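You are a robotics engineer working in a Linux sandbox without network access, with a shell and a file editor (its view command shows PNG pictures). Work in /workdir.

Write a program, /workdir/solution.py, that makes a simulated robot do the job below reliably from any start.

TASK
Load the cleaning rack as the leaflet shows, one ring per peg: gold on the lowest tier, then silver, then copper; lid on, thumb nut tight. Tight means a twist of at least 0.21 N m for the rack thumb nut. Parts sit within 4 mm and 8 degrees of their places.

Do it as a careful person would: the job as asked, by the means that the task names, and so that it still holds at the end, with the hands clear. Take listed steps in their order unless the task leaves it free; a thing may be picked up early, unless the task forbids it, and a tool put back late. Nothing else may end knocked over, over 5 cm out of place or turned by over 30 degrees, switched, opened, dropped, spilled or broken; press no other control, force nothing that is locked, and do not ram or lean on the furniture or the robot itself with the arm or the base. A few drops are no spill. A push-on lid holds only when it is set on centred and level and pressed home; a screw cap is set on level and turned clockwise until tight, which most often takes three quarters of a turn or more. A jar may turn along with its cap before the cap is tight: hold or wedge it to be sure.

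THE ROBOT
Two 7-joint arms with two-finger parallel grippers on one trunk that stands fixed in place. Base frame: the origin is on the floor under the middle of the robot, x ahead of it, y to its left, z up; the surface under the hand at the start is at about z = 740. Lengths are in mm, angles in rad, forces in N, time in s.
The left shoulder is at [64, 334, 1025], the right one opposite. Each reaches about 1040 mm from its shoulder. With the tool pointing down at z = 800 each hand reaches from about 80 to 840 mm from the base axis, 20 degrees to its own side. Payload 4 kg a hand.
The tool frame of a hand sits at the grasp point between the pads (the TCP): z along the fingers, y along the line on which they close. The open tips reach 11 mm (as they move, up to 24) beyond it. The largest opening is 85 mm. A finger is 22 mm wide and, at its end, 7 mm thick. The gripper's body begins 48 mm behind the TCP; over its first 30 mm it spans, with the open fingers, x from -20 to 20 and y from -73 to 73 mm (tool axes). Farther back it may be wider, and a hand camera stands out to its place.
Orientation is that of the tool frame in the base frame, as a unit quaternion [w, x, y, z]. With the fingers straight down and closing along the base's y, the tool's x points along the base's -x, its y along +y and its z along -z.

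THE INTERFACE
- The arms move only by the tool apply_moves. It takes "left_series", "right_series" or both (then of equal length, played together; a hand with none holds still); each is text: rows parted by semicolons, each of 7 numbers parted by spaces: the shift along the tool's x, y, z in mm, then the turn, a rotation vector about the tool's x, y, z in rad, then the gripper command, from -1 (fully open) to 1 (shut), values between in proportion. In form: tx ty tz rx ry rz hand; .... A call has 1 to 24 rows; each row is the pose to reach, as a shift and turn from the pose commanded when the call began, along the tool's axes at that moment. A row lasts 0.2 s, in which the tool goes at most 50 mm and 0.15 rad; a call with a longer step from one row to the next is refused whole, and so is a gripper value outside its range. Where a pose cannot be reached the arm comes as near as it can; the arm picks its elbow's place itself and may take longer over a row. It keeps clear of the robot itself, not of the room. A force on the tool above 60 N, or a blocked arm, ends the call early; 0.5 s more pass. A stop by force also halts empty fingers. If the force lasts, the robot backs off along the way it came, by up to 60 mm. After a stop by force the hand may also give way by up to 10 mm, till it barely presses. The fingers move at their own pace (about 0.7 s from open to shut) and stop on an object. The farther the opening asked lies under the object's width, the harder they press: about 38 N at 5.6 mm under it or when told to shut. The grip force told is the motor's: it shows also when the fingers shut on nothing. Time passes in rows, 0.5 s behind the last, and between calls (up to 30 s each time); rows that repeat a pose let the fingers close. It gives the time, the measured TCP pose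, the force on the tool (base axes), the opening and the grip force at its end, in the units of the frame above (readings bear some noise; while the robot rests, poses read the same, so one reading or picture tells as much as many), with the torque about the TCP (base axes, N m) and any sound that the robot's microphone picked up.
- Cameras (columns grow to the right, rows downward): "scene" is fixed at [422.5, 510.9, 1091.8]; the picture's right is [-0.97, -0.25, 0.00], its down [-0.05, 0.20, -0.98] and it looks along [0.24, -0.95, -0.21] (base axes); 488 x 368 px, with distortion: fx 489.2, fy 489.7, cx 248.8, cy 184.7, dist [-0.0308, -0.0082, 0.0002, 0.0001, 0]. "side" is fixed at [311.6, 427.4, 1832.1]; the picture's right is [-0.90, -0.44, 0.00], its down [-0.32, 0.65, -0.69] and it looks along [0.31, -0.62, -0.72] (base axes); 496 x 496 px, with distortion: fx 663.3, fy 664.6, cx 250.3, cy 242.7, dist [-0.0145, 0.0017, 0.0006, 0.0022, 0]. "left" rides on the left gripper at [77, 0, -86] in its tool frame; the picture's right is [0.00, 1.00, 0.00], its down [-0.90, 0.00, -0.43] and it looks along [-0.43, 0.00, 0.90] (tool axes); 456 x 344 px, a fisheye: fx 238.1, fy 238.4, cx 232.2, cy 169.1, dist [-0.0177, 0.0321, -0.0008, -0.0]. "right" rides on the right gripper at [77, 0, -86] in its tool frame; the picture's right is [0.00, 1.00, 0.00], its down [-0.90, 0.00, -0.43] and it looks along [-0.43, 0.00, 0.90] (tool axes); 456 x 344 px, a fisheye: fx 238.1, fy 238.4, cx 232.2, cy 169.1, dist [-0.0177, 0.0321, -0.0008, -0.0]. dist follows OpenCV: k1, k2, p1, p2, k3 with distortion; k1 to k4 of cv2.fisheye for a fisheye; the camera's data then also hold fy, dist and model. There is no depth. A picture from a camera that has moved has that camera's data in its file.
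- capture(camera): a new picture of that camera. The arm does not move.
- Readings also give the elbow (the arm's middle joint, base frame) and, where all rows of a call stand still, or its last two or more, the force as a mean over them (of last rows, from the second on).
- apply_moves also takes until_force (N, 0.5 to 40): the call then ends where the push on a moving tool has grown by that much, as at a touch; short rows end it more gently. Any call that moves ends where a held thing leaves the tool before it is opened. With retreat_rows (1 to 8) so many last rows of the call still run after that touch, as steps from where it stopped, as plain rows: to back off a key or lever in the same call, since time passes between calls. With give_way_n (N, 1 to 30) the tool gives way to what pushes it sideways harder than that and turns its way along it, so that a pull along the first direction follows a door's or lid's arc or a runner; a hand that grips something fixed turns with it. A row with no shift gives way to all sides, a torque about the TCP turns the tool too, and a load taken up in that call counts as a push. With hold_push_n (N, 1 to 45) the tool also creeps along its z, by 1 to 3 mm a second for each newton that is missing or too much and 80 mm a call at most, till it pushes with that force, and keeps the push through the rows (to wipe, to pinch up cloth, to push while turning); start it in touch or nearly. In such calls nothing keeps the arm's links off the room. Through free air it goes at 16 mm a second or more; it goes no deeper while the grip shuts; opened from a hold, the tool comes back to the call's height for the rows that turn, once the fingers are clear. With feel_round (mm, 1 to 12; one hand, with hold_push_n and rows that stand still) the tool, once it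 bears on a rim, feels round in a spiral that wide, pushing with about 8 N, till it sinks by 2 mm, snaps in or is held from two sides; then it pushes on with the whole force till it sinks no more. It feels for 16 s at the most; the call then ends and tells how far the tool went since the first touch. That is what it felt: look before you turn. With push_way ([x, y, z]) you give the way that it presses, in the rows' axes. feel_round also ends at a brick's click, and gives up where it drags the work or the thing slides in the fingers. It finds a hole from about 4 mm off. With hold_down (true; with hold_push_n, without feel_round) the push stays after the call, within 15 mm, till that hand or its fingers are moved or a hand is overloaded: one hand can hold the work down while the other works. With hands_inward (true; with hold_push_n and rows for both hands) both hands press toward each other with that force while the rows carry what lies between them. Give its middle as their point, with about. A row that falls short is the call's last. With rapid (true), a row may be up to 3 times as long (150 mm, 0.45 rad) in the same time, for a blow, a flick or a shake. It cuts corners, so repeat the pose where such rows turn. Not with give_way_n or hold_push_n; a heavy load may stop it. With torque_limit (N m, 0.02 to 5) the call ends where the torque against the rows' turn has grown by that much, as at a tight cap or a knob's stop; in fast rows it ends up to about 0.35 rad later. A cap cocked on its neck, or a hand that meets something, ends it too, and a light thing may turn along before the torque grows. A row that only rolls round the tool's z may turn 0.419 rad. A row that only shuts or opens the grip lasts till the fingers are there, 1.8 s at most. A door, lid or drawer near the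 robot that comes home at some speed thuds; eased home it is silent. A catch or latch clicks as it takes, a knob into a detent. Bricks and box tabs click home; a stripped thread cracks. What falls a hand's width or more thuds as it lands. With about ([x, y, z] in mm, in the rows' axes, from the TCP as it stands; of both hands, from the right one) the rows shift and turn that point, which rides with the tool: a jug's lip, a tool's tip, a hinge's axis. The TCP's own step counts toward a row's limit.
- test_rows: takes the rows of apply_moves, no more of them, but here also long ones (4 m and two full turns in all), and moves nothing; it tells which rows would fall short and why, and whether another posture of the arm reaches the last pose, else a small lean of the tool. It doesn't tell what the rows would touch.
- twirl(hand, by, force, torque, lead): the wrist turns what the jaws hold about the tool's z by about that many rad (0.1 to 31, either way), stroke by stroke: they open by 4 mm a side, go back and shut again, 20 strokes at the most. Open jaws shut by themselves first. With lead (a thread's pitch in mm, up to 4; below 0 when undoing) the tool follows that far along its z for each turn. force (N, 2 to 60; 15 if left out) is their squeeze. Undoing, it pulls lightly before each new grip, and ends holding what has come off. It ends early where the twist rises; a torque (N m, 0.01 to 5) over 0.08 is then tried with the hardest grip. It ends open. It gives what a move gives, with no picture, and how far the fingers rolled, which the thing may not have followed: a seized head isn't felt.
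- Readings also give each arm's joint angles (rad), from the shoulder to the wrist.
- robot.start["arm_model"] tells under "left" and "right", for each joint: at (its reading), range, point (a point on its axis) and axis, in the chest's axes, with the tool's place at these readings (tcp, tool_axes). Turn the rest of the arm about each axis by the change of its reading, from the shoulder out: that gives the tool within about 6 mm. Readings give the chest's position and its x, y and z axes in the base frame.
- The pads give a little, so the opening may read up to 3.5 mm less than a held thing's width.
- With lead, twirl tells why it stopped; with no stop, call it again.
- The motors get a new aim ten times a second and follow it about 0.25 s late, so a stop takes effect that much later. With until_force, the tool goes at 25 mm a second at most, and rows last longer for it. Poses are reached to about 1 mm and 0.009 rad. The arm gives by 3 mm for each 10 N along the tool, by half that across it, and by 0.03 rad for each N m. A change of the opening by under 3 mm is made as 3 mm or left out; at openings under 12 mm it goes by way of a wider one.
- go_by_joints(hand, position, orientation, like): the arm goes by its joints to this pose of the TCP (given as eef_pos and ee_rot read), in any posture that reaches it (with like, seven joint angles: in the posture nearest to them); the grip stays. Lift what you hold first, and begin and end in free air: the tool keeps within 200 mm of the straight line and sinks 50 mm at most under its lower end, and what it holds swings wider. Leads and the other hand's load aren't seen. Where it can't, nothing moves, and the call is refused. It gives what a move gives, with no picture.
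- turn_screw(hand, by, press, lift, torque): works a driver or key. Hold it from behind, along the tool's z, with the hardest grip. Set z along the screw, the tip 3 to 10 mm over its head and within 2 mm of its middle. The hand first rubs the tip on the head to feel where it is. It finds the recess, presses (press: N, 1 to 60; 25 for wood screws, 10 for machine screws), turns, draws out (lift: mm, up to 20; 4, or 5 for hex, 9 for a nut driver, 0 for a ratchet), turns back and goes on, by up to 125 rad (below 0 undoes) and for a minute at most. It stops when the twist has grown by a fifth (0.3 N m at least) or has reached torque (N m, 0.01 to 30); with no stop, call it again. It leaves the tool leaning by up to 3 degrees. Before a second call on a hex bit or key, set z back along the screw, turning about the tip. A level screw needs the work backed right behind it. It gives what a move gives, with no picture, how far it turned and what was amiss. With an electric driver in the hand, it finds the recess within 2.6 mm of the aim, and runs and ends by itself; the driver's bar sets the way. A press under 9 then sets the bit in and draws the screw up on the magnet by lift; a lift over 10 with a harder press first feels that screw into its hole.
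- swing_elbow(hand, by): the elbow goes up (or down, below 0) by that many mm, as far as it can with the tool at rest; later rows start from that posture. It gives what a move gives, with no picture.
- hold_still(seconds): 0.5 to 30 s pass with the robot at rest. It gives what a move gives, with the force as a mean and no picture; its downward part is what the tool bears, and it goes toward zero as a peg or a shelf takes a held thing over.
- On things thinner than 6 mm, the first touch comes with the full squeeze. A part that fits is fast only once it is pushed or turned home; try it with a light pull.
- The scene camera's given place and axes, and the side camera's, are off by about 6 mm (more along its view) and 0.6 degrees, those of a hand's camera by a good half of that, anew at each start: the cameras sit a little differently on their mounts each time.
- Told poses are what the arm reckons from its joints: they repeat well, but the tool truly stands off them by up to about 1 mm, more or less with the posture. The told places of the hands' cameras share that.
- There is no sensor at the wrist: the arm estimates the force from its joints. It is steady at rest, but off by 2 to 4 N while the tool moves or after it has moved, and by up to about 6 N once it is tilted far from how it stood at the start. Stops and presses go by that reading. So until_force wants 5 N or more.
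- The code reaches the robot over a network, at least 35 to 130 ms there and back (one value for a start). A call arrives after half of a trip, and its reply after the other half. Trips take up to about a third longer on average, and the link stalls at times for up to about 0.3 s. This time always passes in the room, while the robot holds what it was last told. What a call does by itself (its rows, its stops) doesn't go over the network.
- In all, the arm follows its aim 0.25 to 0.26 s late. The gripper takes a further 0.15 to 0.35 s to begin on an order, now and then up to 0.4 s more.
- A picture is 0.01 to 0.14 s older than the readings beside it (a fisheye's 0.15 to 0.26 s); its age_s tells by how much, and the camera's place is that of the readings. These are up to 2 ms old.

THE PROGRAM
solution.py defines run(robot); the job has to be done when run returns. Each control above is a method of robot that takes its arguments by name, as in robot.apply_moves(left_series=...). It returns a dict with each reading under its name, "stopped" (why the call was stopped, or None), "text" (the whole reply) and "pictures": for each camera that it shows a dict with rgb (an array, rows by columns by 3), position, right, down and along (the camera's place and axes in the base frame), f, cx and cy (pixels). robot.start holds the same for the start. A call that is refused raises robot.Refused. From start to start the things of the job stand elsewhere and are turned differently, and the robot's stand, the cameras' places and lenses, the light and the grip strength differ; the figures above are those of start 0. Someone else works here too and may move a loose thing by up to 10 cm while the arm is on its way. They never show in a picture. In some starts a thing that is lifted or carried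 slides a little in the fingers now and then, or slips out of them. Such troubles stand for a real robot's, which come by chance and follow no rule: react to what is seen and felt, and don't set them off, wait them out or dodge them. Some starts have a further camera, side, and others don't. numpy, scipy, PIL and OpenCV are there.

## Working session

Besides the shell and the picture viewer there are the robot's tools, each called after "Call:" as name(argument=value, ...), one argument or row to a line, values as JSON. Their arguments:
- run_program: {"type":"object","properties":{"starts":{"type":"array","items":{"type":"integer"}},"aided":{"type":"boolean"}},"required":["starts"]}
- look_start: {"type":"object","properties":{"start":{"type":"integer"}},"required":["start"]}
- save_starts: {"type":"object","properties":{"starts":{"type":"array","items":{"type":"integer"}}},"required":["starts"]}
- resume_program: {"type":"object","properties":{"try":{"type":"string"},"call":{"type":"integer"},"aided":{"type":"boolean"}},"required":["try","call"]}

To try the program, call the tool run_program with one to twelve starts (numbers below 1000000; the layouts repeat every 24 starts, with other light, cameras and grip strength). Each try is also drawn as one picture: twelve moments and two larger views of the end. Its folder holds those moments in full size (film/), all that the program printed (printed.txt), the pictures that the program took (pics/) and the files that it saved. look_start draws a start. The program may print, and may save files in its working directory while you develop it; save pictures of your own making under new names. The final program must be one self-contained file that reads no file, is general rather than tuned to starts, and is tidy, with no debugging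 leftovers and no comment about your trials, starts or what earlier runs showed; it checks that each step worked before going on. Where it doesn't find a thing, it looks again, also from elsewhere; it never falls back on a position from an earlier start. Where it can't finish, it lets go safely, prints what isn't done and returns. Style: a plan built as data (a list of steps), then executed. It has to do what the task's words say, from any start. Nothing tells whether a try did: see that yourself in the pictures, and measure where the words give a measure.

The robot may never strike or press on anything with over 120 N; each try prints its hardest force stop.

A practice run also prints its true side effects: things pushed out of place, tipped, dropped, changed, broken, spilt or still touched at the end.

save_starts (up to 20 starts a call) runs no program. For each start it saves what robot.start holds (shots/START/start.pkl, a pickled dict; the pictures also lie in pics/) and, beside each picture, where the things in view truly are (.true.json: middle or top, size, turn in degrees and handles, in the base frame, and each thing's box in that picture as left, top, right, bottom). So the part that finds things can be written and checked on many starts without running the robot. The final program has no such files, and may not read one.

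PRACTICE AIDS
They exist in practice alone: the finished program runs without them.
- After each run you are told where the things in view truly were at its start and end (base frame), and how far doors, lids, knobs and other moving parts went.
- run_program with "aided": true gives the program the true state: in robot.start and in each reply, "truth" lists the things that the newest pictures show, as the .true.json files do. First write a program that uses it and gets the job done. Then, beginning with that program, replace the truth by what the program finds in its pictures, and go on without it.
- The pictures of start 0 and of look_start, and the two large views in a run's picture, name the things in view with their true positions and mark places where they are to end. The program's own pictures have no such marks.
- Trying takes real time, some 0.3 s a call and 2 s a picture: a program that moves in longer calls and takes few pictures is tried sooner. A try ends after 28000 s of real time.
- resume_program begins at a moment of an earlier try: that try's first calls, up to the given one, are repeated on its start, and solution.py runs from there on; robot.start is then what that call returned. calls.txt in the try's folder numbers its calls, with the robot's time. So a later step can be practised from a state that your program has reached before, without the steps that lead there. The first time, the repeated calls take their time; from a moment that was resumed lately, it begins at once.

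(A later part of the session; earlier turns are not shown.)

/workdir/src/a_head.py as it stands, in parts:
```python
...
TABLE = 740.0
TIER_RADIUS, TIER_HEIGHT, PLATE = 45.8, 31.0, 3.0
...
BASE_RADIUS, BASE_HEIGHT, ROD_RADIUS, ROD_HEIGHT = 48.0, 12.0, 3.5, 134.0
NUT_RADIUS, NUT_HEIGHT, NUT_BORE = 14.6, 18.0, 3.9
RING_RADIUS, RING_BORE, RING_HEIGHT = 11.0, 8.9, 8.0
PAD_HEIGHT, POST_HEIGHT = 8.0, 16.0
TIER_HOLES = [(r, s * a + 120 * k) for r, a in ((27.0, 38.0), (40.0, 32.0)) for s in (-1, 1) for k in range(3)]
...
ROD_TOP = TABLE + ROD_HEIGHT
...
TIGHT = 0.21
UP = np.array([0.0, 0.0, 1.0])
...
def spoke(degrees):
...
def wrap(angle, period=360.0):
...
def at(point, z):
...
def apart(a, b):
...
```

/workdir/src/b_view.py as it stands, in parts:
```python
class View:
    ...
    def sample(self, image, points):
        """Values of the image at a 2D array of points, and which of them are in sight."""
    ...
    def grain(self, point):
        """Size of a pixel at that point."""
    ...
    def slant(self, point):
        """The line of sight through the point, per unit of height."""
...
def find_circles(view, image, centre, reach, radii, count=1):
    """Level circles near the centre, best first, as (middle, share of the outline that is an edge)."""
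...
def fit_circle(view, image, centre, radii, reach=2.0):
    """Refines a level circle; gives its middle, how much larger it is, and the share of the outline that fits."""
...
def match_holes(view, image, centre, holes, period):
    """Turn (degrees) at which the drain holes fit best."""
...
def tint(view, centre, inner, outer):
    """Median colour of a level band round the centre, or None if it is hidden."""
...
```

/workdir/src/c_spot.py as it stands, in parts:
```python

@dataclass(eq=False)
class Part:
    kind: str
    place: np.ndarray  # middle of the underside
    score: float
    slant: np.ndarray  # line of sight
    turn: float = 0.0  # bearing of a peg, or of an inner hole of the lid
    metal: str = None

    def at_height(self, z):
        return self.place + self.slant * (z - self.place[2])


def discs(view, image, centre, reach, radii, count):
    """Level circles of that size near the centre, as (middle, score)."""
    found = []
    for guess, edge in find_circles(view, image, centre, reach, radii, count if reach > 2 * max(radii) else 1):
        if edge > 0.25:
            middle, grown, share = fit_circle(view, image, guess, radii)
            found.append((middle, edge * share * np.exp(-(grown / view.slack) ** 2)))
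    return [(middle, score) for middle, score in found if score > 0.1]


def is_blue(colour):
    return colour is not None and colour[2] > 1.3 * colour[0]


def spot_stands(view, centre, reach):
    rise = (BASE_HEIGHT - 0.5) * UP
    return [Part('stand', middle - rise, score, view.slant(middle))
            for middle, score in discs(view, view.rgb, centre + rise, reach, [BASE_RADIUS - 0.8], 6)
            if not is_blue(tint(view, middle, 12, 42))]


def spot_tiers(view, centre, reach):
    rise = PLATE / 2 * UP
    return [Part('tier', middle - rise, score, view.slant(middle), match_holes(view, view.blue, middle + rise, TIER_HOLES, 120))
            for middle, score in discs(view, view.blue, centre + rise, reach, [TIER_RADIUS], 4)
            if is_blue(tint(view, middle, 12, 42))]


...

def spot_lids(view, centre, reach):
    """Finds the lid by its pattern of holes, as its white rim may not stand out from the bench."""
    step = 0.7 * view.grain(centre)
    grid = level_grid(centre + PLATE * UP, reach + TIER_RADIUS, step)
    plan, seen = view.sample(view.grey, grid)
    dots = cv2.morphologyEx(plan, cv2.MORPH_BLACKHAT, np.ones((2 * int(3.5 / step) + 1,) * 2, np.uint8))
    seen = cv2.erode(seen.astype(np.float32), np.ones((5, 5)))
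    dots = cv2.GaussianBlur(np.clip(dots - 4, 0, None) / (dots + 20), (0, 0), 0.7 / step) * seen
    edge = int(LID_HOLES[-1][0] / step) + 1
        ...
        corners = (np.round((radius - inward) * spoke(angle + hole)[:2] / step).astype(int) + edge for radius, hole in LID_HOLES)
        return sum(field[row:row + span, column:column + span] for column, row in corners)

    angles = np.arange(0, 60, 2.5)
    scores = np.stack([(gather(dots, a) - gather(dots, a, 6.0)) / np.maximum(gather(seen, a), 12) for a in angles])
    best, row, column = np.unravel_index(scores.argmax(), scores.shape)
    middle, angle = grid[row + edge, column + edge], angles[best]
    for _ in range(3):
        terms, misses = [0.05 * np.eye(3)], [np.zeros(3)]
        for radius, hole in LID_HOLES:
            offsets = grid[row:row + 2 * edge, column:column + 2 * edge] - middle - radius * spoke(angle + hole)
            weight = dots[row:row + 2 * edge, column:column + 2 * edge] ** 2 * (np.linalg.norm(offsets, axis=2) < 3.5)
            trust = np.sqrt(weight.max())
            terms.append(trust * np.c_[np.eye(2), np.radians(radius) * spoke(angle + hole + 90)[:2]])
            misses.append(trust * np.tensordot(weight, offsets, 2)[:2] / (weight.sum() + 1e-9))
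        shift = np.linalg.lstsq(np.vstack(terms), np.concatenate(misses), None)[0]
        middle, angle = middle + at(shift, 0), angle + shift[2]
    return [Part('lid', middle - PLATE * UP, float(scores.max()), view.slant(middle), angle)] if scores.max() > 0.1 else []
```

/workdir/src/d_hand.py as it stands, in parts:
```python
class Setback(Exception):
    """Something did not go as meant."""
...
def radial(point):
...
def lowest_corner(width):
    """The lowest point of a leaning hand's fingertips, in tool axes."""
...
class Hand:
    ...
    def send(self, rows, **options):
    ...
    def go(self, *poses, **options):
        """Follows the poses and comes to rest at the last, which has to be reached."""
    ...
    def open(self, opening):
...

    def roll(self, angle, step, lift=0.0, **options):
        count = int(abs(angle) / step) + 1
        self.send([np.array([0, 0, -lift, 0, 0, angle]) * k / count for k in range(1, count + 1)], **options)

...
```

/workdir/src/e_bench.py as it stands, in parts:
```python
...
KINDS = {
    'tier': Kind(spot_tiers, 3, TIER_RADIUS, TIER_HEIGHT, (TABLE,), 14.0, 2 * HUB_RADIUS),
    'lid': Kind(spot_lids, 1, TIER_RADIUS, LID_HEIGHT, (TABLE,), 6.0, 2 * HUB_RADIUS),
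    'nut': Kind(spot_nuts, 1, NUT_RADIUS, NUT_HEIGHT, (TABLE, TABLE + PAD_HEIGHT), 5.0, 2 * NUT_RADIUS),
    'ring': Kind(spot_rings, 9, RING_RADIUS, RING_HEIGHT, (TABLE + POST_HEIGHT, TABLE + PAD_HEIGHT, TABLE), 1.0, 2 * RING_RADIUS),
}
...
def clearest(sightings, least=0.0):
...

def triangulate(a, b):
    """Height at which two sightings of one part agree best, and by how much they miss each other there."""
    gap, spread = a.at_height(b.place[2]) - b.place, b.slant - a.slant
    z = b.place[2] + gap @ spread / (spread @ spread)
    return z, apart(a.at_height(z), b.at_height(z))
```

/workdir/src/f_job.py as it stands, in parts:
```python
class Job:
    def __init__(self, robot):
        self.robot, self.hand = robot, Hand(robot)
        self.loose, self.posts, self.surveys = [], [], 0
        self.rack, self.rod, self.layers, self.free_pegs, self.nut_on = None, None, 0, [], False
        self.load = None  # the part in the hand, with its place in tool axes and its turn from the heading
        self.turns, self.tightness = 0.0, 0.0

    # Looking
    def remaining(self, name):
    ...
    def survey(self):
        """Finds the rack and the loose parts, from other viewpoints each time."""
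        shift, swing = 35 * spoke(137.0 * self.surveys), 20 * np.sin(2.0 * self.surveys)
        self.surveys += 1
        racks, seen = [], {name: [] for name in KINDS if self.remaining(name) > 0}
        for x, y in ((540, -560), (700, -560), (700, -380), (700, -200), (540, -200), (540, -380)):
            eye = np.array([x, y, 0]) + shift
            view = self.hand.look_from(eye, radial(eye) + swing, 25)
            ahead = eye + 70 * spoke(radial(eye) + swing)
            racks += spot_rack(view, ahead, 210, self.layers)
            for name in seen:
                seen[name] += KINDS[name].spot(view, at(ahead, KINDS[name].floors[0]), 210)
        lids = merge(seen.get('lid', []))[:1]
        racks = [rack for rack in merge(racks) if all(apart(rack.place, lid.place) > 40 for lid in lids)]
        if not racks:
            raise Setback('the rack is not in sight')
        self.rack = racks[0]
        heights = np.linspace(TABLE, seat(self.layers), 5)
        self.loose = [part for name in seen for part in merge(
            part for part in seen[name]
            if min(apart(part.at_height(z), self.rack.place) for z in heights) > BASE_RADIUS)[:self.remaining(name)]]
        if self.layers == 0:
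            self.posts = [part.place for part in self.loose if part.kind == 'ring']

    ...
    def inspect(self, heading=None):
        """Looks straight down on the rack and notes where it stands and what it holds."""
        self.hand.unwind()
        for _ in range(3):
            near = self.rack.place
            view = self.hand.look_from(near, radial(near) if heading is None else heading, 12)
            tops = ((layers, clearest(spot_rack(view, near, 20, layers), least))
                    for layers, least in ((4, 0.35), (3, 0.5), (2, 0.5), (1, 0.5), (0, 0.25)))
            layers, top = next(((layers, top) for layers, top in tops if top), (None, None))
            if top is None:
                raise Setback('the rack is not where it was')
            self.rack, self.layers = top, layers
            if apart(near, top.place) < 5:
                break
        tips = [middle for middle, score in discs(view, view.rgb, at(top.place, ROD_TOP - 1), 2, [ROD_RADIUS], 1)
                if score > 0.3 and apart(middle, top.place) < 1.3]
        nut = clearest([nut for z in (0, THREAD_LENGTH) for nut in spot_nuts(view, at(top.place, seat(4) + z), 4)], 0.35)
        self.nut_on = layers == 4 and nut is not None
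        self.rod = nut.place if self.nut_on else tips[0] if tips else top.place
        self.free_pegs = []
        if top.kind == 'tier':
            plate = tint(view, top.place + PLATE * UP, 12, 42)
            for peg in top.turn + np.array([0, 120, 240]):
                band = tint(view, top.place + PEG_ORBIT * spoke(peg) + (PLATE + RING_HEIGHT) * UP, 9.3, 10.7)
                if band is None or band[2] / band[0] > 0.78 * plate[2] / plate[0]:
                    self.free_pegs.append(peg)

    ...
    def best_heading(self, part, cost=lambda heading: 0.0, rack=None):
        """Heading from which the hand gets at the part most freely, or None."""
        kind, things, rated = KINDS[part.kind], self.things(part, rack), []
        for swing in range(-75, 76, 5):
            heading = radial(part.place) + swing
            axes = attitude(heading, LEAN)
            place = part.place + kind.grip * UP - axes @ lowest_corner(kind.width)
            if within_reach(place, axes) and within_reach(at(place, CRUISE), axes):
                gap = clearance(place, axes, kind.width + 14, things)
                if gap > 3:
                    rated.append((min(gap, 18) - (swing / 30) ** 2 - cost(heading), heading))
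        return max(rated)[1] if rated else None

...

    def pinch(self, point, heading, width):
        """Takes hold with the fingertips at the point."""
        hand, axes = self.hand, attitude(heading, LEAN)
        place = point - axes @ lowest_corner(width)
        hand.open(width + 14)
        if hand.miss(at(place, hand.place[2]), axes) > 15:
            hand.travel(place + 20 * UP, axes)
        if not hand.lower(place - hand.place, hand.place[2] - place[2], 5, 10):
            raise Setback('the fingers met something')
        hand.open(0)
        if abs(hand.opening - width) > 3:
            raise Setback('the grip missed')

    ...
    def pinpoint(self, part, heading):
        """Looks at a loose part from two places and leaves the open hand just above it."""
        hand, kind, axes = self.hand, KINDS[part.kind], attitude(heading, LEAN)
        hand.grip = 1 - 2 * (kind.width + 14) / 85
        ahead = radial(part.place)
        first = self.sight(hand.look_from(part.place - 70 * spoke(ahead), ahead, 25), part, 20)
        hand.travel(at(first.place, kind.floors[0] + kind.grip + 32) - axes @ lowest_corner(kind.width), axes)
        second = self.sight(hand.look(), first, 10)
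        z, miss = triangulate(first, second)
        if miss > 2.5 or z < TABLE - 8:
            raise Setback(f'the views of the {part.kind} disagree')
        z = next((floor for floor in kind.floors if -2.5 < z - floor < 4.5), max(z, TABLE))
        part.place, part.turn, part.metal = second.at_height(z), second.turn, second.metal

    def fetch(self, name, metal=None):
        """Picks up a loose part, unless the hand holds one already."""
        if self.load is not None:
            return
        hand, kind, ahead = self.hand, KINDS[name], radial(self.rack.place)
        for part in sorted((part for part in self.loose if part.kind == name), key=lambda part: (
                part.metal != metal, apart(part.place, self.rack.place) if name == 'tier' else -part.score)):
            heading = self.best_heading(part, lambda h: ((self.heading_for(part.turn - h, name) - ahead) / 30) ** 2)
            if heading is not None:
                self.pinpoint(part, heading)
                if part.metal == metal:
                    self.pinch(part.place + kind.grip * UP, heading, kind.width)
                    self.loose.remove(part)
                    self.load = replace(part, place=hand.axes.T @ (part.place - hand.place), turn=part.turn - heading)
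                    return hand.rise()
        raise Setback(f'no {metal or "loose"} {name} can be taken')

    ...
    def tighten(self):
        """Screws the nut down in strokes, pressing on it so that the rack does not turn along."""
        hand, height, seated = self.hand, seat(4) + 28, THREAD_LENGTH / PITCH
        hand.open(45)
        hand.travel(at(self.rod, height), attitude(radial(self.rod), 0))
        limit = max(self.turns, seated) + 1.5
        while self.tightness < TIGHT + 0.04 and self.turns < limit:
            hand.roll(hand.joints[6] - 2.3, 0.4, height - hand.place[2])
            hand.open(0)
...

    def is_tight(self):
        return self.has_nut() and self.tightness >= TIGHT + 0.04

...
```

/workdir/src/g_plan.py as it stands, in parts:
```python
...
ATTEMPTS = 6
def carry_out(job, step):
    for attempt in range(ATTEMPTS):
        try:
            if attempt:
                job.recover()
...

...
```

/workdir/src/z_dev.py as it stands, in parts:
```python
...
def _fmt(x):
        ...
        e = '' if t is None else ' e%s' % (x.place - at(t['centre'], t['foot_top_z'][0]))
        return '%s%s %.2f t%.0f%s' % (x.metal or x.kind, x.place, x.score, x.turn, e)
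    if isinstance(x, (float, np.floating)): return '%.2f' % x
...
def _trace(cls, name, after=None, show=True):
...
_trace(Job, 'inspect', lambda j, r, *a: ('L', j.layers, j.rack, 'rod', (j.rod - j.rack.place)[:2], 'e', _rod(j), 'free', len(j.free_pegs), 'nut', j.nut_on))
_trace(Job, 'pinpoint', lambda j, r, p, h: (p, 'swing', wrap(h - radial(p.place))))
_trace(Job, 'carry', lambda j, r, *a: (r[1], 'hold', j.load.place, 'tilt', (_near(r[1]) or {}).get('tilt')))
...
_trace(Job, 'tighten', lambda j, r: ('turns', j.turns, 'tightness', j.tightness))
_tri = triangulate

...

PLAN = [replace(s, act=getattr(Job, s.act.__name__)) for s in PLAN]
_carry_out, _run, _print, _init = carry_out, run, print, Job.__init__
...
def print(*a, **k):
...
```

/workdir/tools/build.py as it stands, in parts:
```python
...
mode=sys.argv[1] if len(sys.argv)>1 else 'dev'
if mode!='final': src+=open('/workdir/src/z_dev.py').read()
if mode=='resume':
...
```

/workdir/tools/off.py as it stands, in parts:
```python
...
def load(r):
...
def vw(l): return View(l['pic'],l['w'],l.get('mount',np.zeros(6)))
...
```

View /workdir/view/m.png

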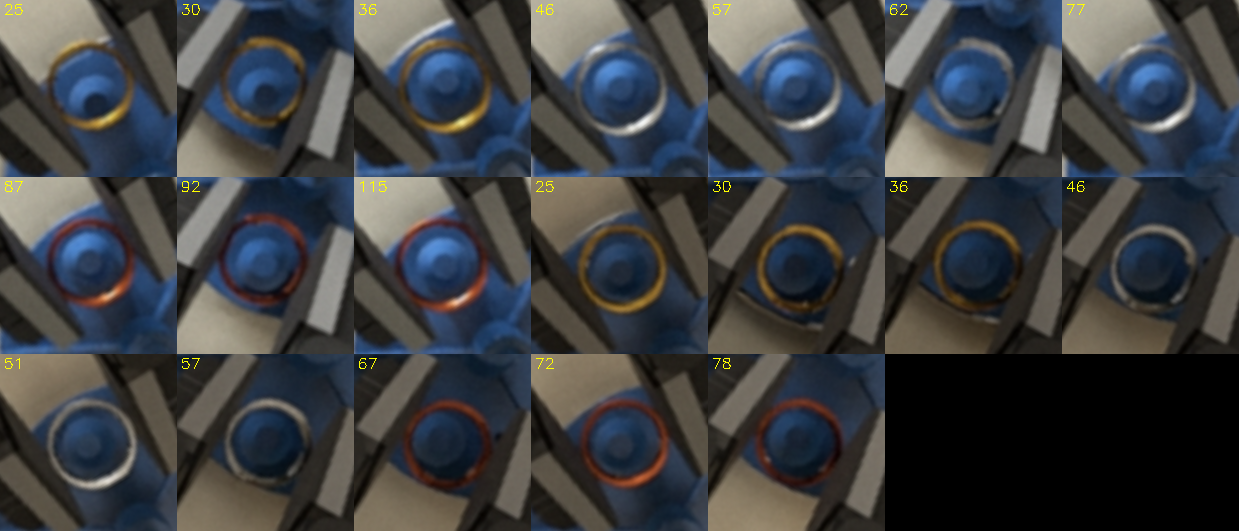

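```bash
cd /workdir && python3 - <<'E'
import re
def sub(f,a,b,n=1):
    s=open(f).read(); assert s.count(a)>=1,(f,a); open(f,'w').write(s.replace(a,b) if n==0 else s.replace(a,b,n))
c='src/c_spot.py'
s=open(c).read()
head=s[:s.index('@dataclass')]; tail=s[s.index('def spot_lids'):]
mid='''@dataclass(eq=False)
class Part:
    kind: str
    place: np.ndarray  # middle of the underside
    score: float
    slant: np.ndarray  # line of sight
    higher: float = 0.0  # how much higher than its place its apparent size puts it
    turn: float = 0.0  # bearing of a peg, or of an inner hole of the lid
    metal: str = None

    def at_height(self, z):
        return self.place + self.slant * (z - self.place[2])


def discs(view, image, kind, centre, rise, reach, radii, count=1):
    """Parts near the centre that show a level circle of that size so far above their underside."""
    found = []
    for guess, edge in find_circles(view, image, centre + rise * UP, reach, radii, count if reach > 2 * max(radii) else 1):
        if edge > 0.25:
            middle, grown, share = fit_circle(view, image, guess, radii)
            score = edge * share * np.exp(-(grown / max(view.slack, 3 * view.grain(middle) * (kind == 'ring'))) ** 2)
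            higher = grown / (np.mean(radii) + grown) * (view.place[2] - middle[2])
            found.append(Part(kind, middle - rise * UP, score, view.slant(middle), higher))
    return [part for part in found if part.score > 0.1]


def blueness(colour):
    return 0.0 if colour is None else (colour[2] + 1) / (colour[0] + 1)


def spot_stands(view, centre, reach):
    return [stand for stand in discs(view, view.rgb, 'stand', centre, BASE_HEIGHT - 0.5, reach, [BASE_RADIUS - 0.8], 6)
            if blueness(tint(view, stand.place + BASE_HEIGHT * UP, 12, 42)) < 1.3]


def spot_tiers(view, centre, reach):
    return [replace(tier, turn=match_holes(view, view.blue, tier.place + PLATE * UP, TIER_HOLES, 120))
            for tier in discs(view, view.blue, 'tier', centre, PLATE / 2, reach, [TIER_RADIUS], 4)
            if blueness(tint(view, tier.place + PLATE * UP, 12, 42)) > 1.3]


def spot_nuts(view, centre, reach):
    found = []
    for nut in discs(view, view.rgb, 'nut', centre, NUT_HEIGHT - 1, reach, [NUT_RADIUS], 12):
        face, around = (tint(view, nut.place + (NUT_HEIGHT - 1) * UP, *band) for band in ((6, 12), (19, 23)))
        if face is not None and around is not None and face.max() < 1.5 * face.min() and face.sum() < 0.65 * around.sum():
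            found.append(nut)
    return found


def spot_rings(view, centre, reach):
    found, rise = [], RING_HEIGHT - 0.5
    for ring in discs(view, view.rgb, 'ring', centre, rise, reach, [RING_BORE, RING_RADIUS], 14):
        band = tint(view, ring.place + rise * UP, 9.5, 10.5)
        if band is not None and blueness(band) < 1.7:
            red, green, blue = band
            ring.metal = 'silver' if red - blue < 0.38 * red else 'gold' if green - blue > 0.48 * (red - blue) else 'copper'
            ring.score *= 0.45 + 0.55 * ridge(view, ring.place + rise * UP, RING_BORE, RING_RADIUS)
            found.append(ring)
    return found


'''
tail=tail.replace('''    return [Part('lid', middle - PLATE * UP, float(scores.max()), view.slant(middle), angle)] if scores.max() > 0.1 else []''',
'''    higher = shift[3] * (view.place[2] - middle[2])
    return [Part('lid', middle - PLATE * UP, float(scores.max()), view.slant(middle), higher, angle)] if scores.max() > 0.1 else []''')
tail=tail.replace("terms, misses = [0.05 * np.eye(3)], [np.zeros(3)]","terms, misses = [np.diag([0.05, 0.05, 0.05, 2.0])], [np.zeros(4)]")
tail=tail.replace("np.c_[np.eye(2), np.radians(radius) * spoke(angle + hole + 90)[:2]]","np.c_[np.eye(2), np.radians(radius) * spoke(angle + hole + 90)[:2], radius * spoke(angle + hole)[:2]]")
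open(c,'w').write(head+mid+tail)
open('src/b_view.py','a').write('''

def ridge(view, centre, inner, outer):
    """Share of a level band that stands out both from what lies inside it and from what lies round it."""
    radii = (inner + outer) / 2 + np.array([-1, 0, 1]) * (0.62 * (outer - inner) + 1.3 * view.grain(centre))
    (inside, band, around), seen = view.sample(view.rgb, centre + radii[:, None, None] * spoke(np.arange(0, 360, 6.0)))
    contrast = np.sqrt(((band - inside) * (band - around)).sum(1).clip(0))[seen.all(0)]
    return float((contrast / (contrast + 8)).sum() / max(len(contrast), 36))
''')
s=open('src/e_bench.py').read(); open('src/e_bench.py','w').write(s[:s.index('\n\ndef triangulate')])
s=open('src/z_dev.py').read(); a=s.index('_tri = tri'); b=s.index('PLAN = [replace'); s=s[:a]+s[b:]
s=s.replace("'%s%s %.2f t%.0f%s' % (x.metal or x.kind, x.place, x.score, x.turn, e)","'%s%s %.2f h%.1f t%.0f%s' % (x.metal or x.kind, x.place, x.score, x.higher, x.turn, e)")
s=s.replace("_trace(Job, 'pinpoint', lambda j, r, p, h: (p, 'swing', wrap(h - radial(p.place))))","_trace(Job, 'pinpoint', lambda j, r, p, h: (p, 'swing', wrap(h - radial(p.place))))")
open('src/z_dev.py','w').write(s)

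j='src/f_job.py'
sub(j,"self.turns, self.tightness = 0.0, 0.0\n","self.turns, self.tightness, self.attempt = 0.0, 0.0, 0\n")
sub(j,'''> BASE_RADIUS)[:self.remaining(name)]]
        if self.layers == 0:
            self.posts = [part.place for part in self.loose if part.kind == 'ring']''','''> BASE_RADIUS)[:self.remaining(name) + self.attempt]]
        if self.layers == 0:
            self.posts = [part.place for part in self.loose if part.kind == 'ring'][:KINDS['ring'].count]''')
sub(j,"((4, 0.35), (3, 0.5), (2, 0.5), (1, 0.5), (0, 0.25))","((4, 0.35), (3, 0.4), (2, 0.4), (1, 0.4), (0, 0.25))")
sub(j,'''        tips = [middle for middle, score in discs(view, view.rgb, at(top.place, ROD_TOP - 1), 2, [ROD_RADIUS], 1)
                if score > 0.3 and apart(middle, top.place) < 1.3]
''','''        tips = [tip.place for tip in discs(view, view.rgb, 'rod', at(top.place, ROD_TOP), -1, 2, [ROD_RADIUS])
                if tip.score > 0.3 and apart(tip.place, top.place) < 1.3]
''')
sub(j,"if band is None or band[2] / band[0] > 0.78 * plate[2] / plate[0]:","if band is None or blueness(band) > 0.78 * blueness(plate):")
sub(j,"rated.append((min(gap, 18) - (swing / 30) ** 2 - cost(heading), heading))","rated.append((min(gap, 18) - (swing / 30 - 1.5 * np.sin(2 * self.attempt)) ** 2 - cost(heading), heading))")
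sub(j,'''    def pinch(self, point, heading, width):
        """Takes hold with the fingertips at the point."""''','''    def pinch(self, point, heading, width, leeway=0.0):
        """Takes hold with the fingertips at the point, or up to the leeway above it if they touch down there."""''')
sub(j,'''            raise Setback('the fingers met something')
''','''            if hand.place[2] > place[2] + leeway:
                raise Setback('the fingers met something')
            hand.go((hand.place + UP, axes))
''')
sub(j,'''        z, miss = triangulate(first, second)
        if miss > 2.5 or z < TABLE - 8:
            raise Setback(f'the views of the {part.kind} disagree')
        z = next((floor for floor in kind.floors if -2.5 < z - floor < 4.5), max(z, TABLE))
''','''        z = second.place[2] + second.higher
        z = next((floor for floor in kind.floors if -3.5 < z - floor < 5), max(z, TABLE))
''')
sub(j,'''                    self.pinch(part.place + kind.grip * UP, heading, kind.width)
                    self.loose.remove(part)
                    self.load = replace(part, place=hand.axes.T @ (part.place - hand.place), turn=part.turn - heading)
''','''                    self.pinch(part.place + kind.grip * UP, heading, kind.width, PAD_HEIGHT + 1)
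                    self.loose.remove(part)
                    underside = at(part.place, (hand.place + hand.axes @ lowest_corner(kind.width))[2] - kind.grip)
                    self.load = replace(part, place=hand.axes.T @ (underside - hand.place), turn=part.turn - heading)
''')
s=open(j).read()
a=s.index("        limit = max(self.turns, seated) + 1.5"); b=s.index("    def is_tight")
s=s[:a]+'''        limit, idle = max(self.turns, seated) + 1.5, [hand.twist]
        while self.tightness < TIGHT + 0.04 and self.turns < limit:
            hand.roll(hand.joints[6] - 2.3, 0.4, at(self.rod, height) - hand.place)
            idle.append(hand.twist)
            hand.open(0)
            idle.append(hand.twist)
            if abs(hand.opening - 2 * NUT_RADIUS) > 3:
                raise Setback('the grip missed the nut')
            hand.send(np.zeros((4, 6)), hold_push_n=8)
            twists = []
            while hand.joints[6] > -2.2 and hand.place[2] > height - 12 and self.tightness < TIGHT + 0.09:
                free_run = min(2 * np.pi * (seated - 0.4 - self.turns), hand.joints[6] + 2.3)
                angle = 0.035 if twists and np.mean(twists[-2:]) > 0.13 else max(free_run, 0.17)
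                hand.roll(angle, 0.2, hold_push_n=8)
                if hand.stopped:
                    raise Setback(hand.stopped)
                self.turns += angle / (2 * np.pi)
                twists.append(hand.twist - np.mean(idle))
                self.tightness = max(self.tightness, sum(twists[-5:]) / 5)
            hand.open(45)
            idle.append(hand.twist)
        hand.rise()

'''+s[b:]
open(j,'w').write(s)
sub('src/d_hand.py','''    def roll(self, angle, step, lift=0.0, **options):
        count = int(abs(angle) / step) + 1
        self.send([np.array([0, 0, -lift, 0, 0, angle]) * k / count for k in range(1, count + 1)], **options)''','''    def roll(self, angle, step, shift=(0, 0, 0), **options):
        count = int(abs(angle) / step) + 1
        self.send([np.r_[self.axes.T @ shift, 0, 0, angle] * k / count for k in range(1, count + 1)], **options)''')
sub('src/g_plan.py','''    for attempt in range(ATTEMPTS):
        try:
            if attempt:''','''    for job.attempt in range(ATTEMPTS):
        try:
            if job.attempt:''')
E
cat > tools/t12.py <<'E'
"""offline check of close looks: height by size, metal"""
exec(open('tools/off.py').read())
out={}
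for r in sys.argv[1:]:
    for i,l in enumerate(load(r)):
        if l['tag']=='pinpoint' and l['p'][2]<900:
            v=vw(l)
            t=min((t for t in l['truth'] if 'stand' not in t['name']),key=lambda t:np.linalg.norm(np.array(t['centre'])-l['p']+[0,0,50]))
            k=[k for k in KINDS if k in t['name']][0]
            p=clearest([s for z in KINDS[k].floors for s in KINDS[k].spot(v,at(t['centre'],z),10)])
            out.setdefault(k,[]).append('%.1f/%.2f'%(p.place[2]+p.higher-t['foot_top_z'][0],p.score)+('!' if p.metal and p.metal not in t['name'] else '') if p else 'none')
for k,v in out.items(): print(k,' '.join(v))
E
python3 tools/build.py && python3 tools/t12.py 020_start0 020_start3 && python3 tools/t1.py ring,lid
```

```text
dev 1039 lines
tier 0.1/0.75 -0.6/0.72 -0.5/0.69 0.4/0.80 -0.1/0.70 0.2/0.77
ring -1.8/0.73 0.6/0.93 1.7/0.92 1.0/0.94 0.5/0.88 -0.0/0.91 -10.2/0.33 -6.0/0.37 1.2/0.73 1.4/0.93 1.1/0.84 2.6/0.95 2.1/0.94 1.6/0.94 2.2/0.95 1.8/0.95 1.9/0.94 2.3/0.94 2.4/0.94 1.7/0.92
lid -1.8/0.74 -1.9/0.59 -1.3/0.44
nut -2.5/0.65 -0.4/0.74
007_start4 ring tp 59 [0.18 0.39 0.56 0.86] err [1.34 5.3 ] miss [(22, 171)] fp [(np.float64(0.12), 19, [621.0, -118.0]), (np.float64(0.12), 19, [549.0, -201.0]), (np.float64(0.11), 22, [753.0, 12.0]), (np.float64(0.11), 21, [621.0, -241.0])] 2.2s
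007_start4 lid tp 4 [0.34 0.35 0.53 0.71] err [1.16 1.53] miss [] fp [(0.16, 22, [679.0, -97.0]), (0.12, 7, [672.0, -459.0]), (0.11, 15, [671.0, -460.0]), (0.11, 10, [671.0, -459.0])] 3.2s
008_start5 ring tp 56 [0.19 0.38 0.54 0.87] err [5.71 8.33] miss [(22, 170)] fp [(np.float64(0.42), 10, [746.0, -852.0]), (np.float64(0.42), 7, [745.0, -852.0]), (np.float64(0.38), 15, [745.0, -852.0]), (np.float64(0.19), 9, [767.0, -813.0])] 1.8s
008_start5 lid tp 7 [0.3  0.4  0.47 0.73] err [6.68 7.85] miss [] fp [(0.18, 22, [677.0, -197.0]), (0.13, 15, [578.0, -668.0]), (0.12, 10, [553.0, -637.0]), (0.11, 7, [578.0, -668.0])] 2.7s
008_start7 ring tp 40 [0.22 0.42 0.77 0.9 ] err [6.34 8.68] miss [(20, 172)] fp [(np.float64(0.22), 20, [764.0, 32.0]), (np.float64(0.2), 19, [838.0, -448.0]), (np.float64(0.19), 18, [589.0, -521.0]), (np.float64(0.16), 20, [759.0, 14.0])] 1.7s
008_start7 lid tp 5 [0.25 0.3  0.74 0.76] err [5.25 6.74] miss [] fp [(0.19, 20, [677.0, -97.0]), (0.14, 10, [692.0, -497.0]), (0.13, 15, [673.0, -481.0]), (0.12, 7, [718.0, -495.0])] 2.4s
  wrong 18 copper plain gold ring 0.21980604498666304
008_start13 ring tp 43 [0.16 0.24 0.44 0.82] err [ 5.69 11.15] miss [(20, 170)] fp [(np.float64(0.25), 15, [733.0, -804.0]), (np.float64(0.24), 8, [764.0, -767.0]), (np.float64(0.23), 10, [732.0, -805.0]), (np.float64(0.23), 7, [734.0, -805.0])] 2.2s
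008_start13 lid tp 3 [0.52 0.55 0.59 0.6 ] err [ 5.48 11.37] miss [] fp [(0.18, 20, [737.0, -151.0]), (0.15, 10, [566.0, -566.0]), (0.15, 6, [595.0, -571.0]), (0.14, 15, [559.0, -604.0])] 2.9s
008_start15 ring tp 53 [0.19 0.32 0.47 0.86] err [7.38 9.27] miss [(22, 173)] fp [(np.float64(0.22), 5, [726.0, -529.0]), (np.float64(0.19), 8, [769.0, -776.0]), (np.float64(0.19), 5, [669.0, -557.0]), (np.float64(0.16), 22, [766.0, -27.0])] 2.0s
008_start15 lid tp 2 [0.54 0.55 0.57 0.6 ] err [8.03 8.27] miss [] fp [(0.23, 7, [686.0, -557.0]), (0.21, 10, [685.0, -557.0]), (0.2, 19, [672.0, -145.0]), (0.2, 15, [684.0, -557.0])] 3.2s
```

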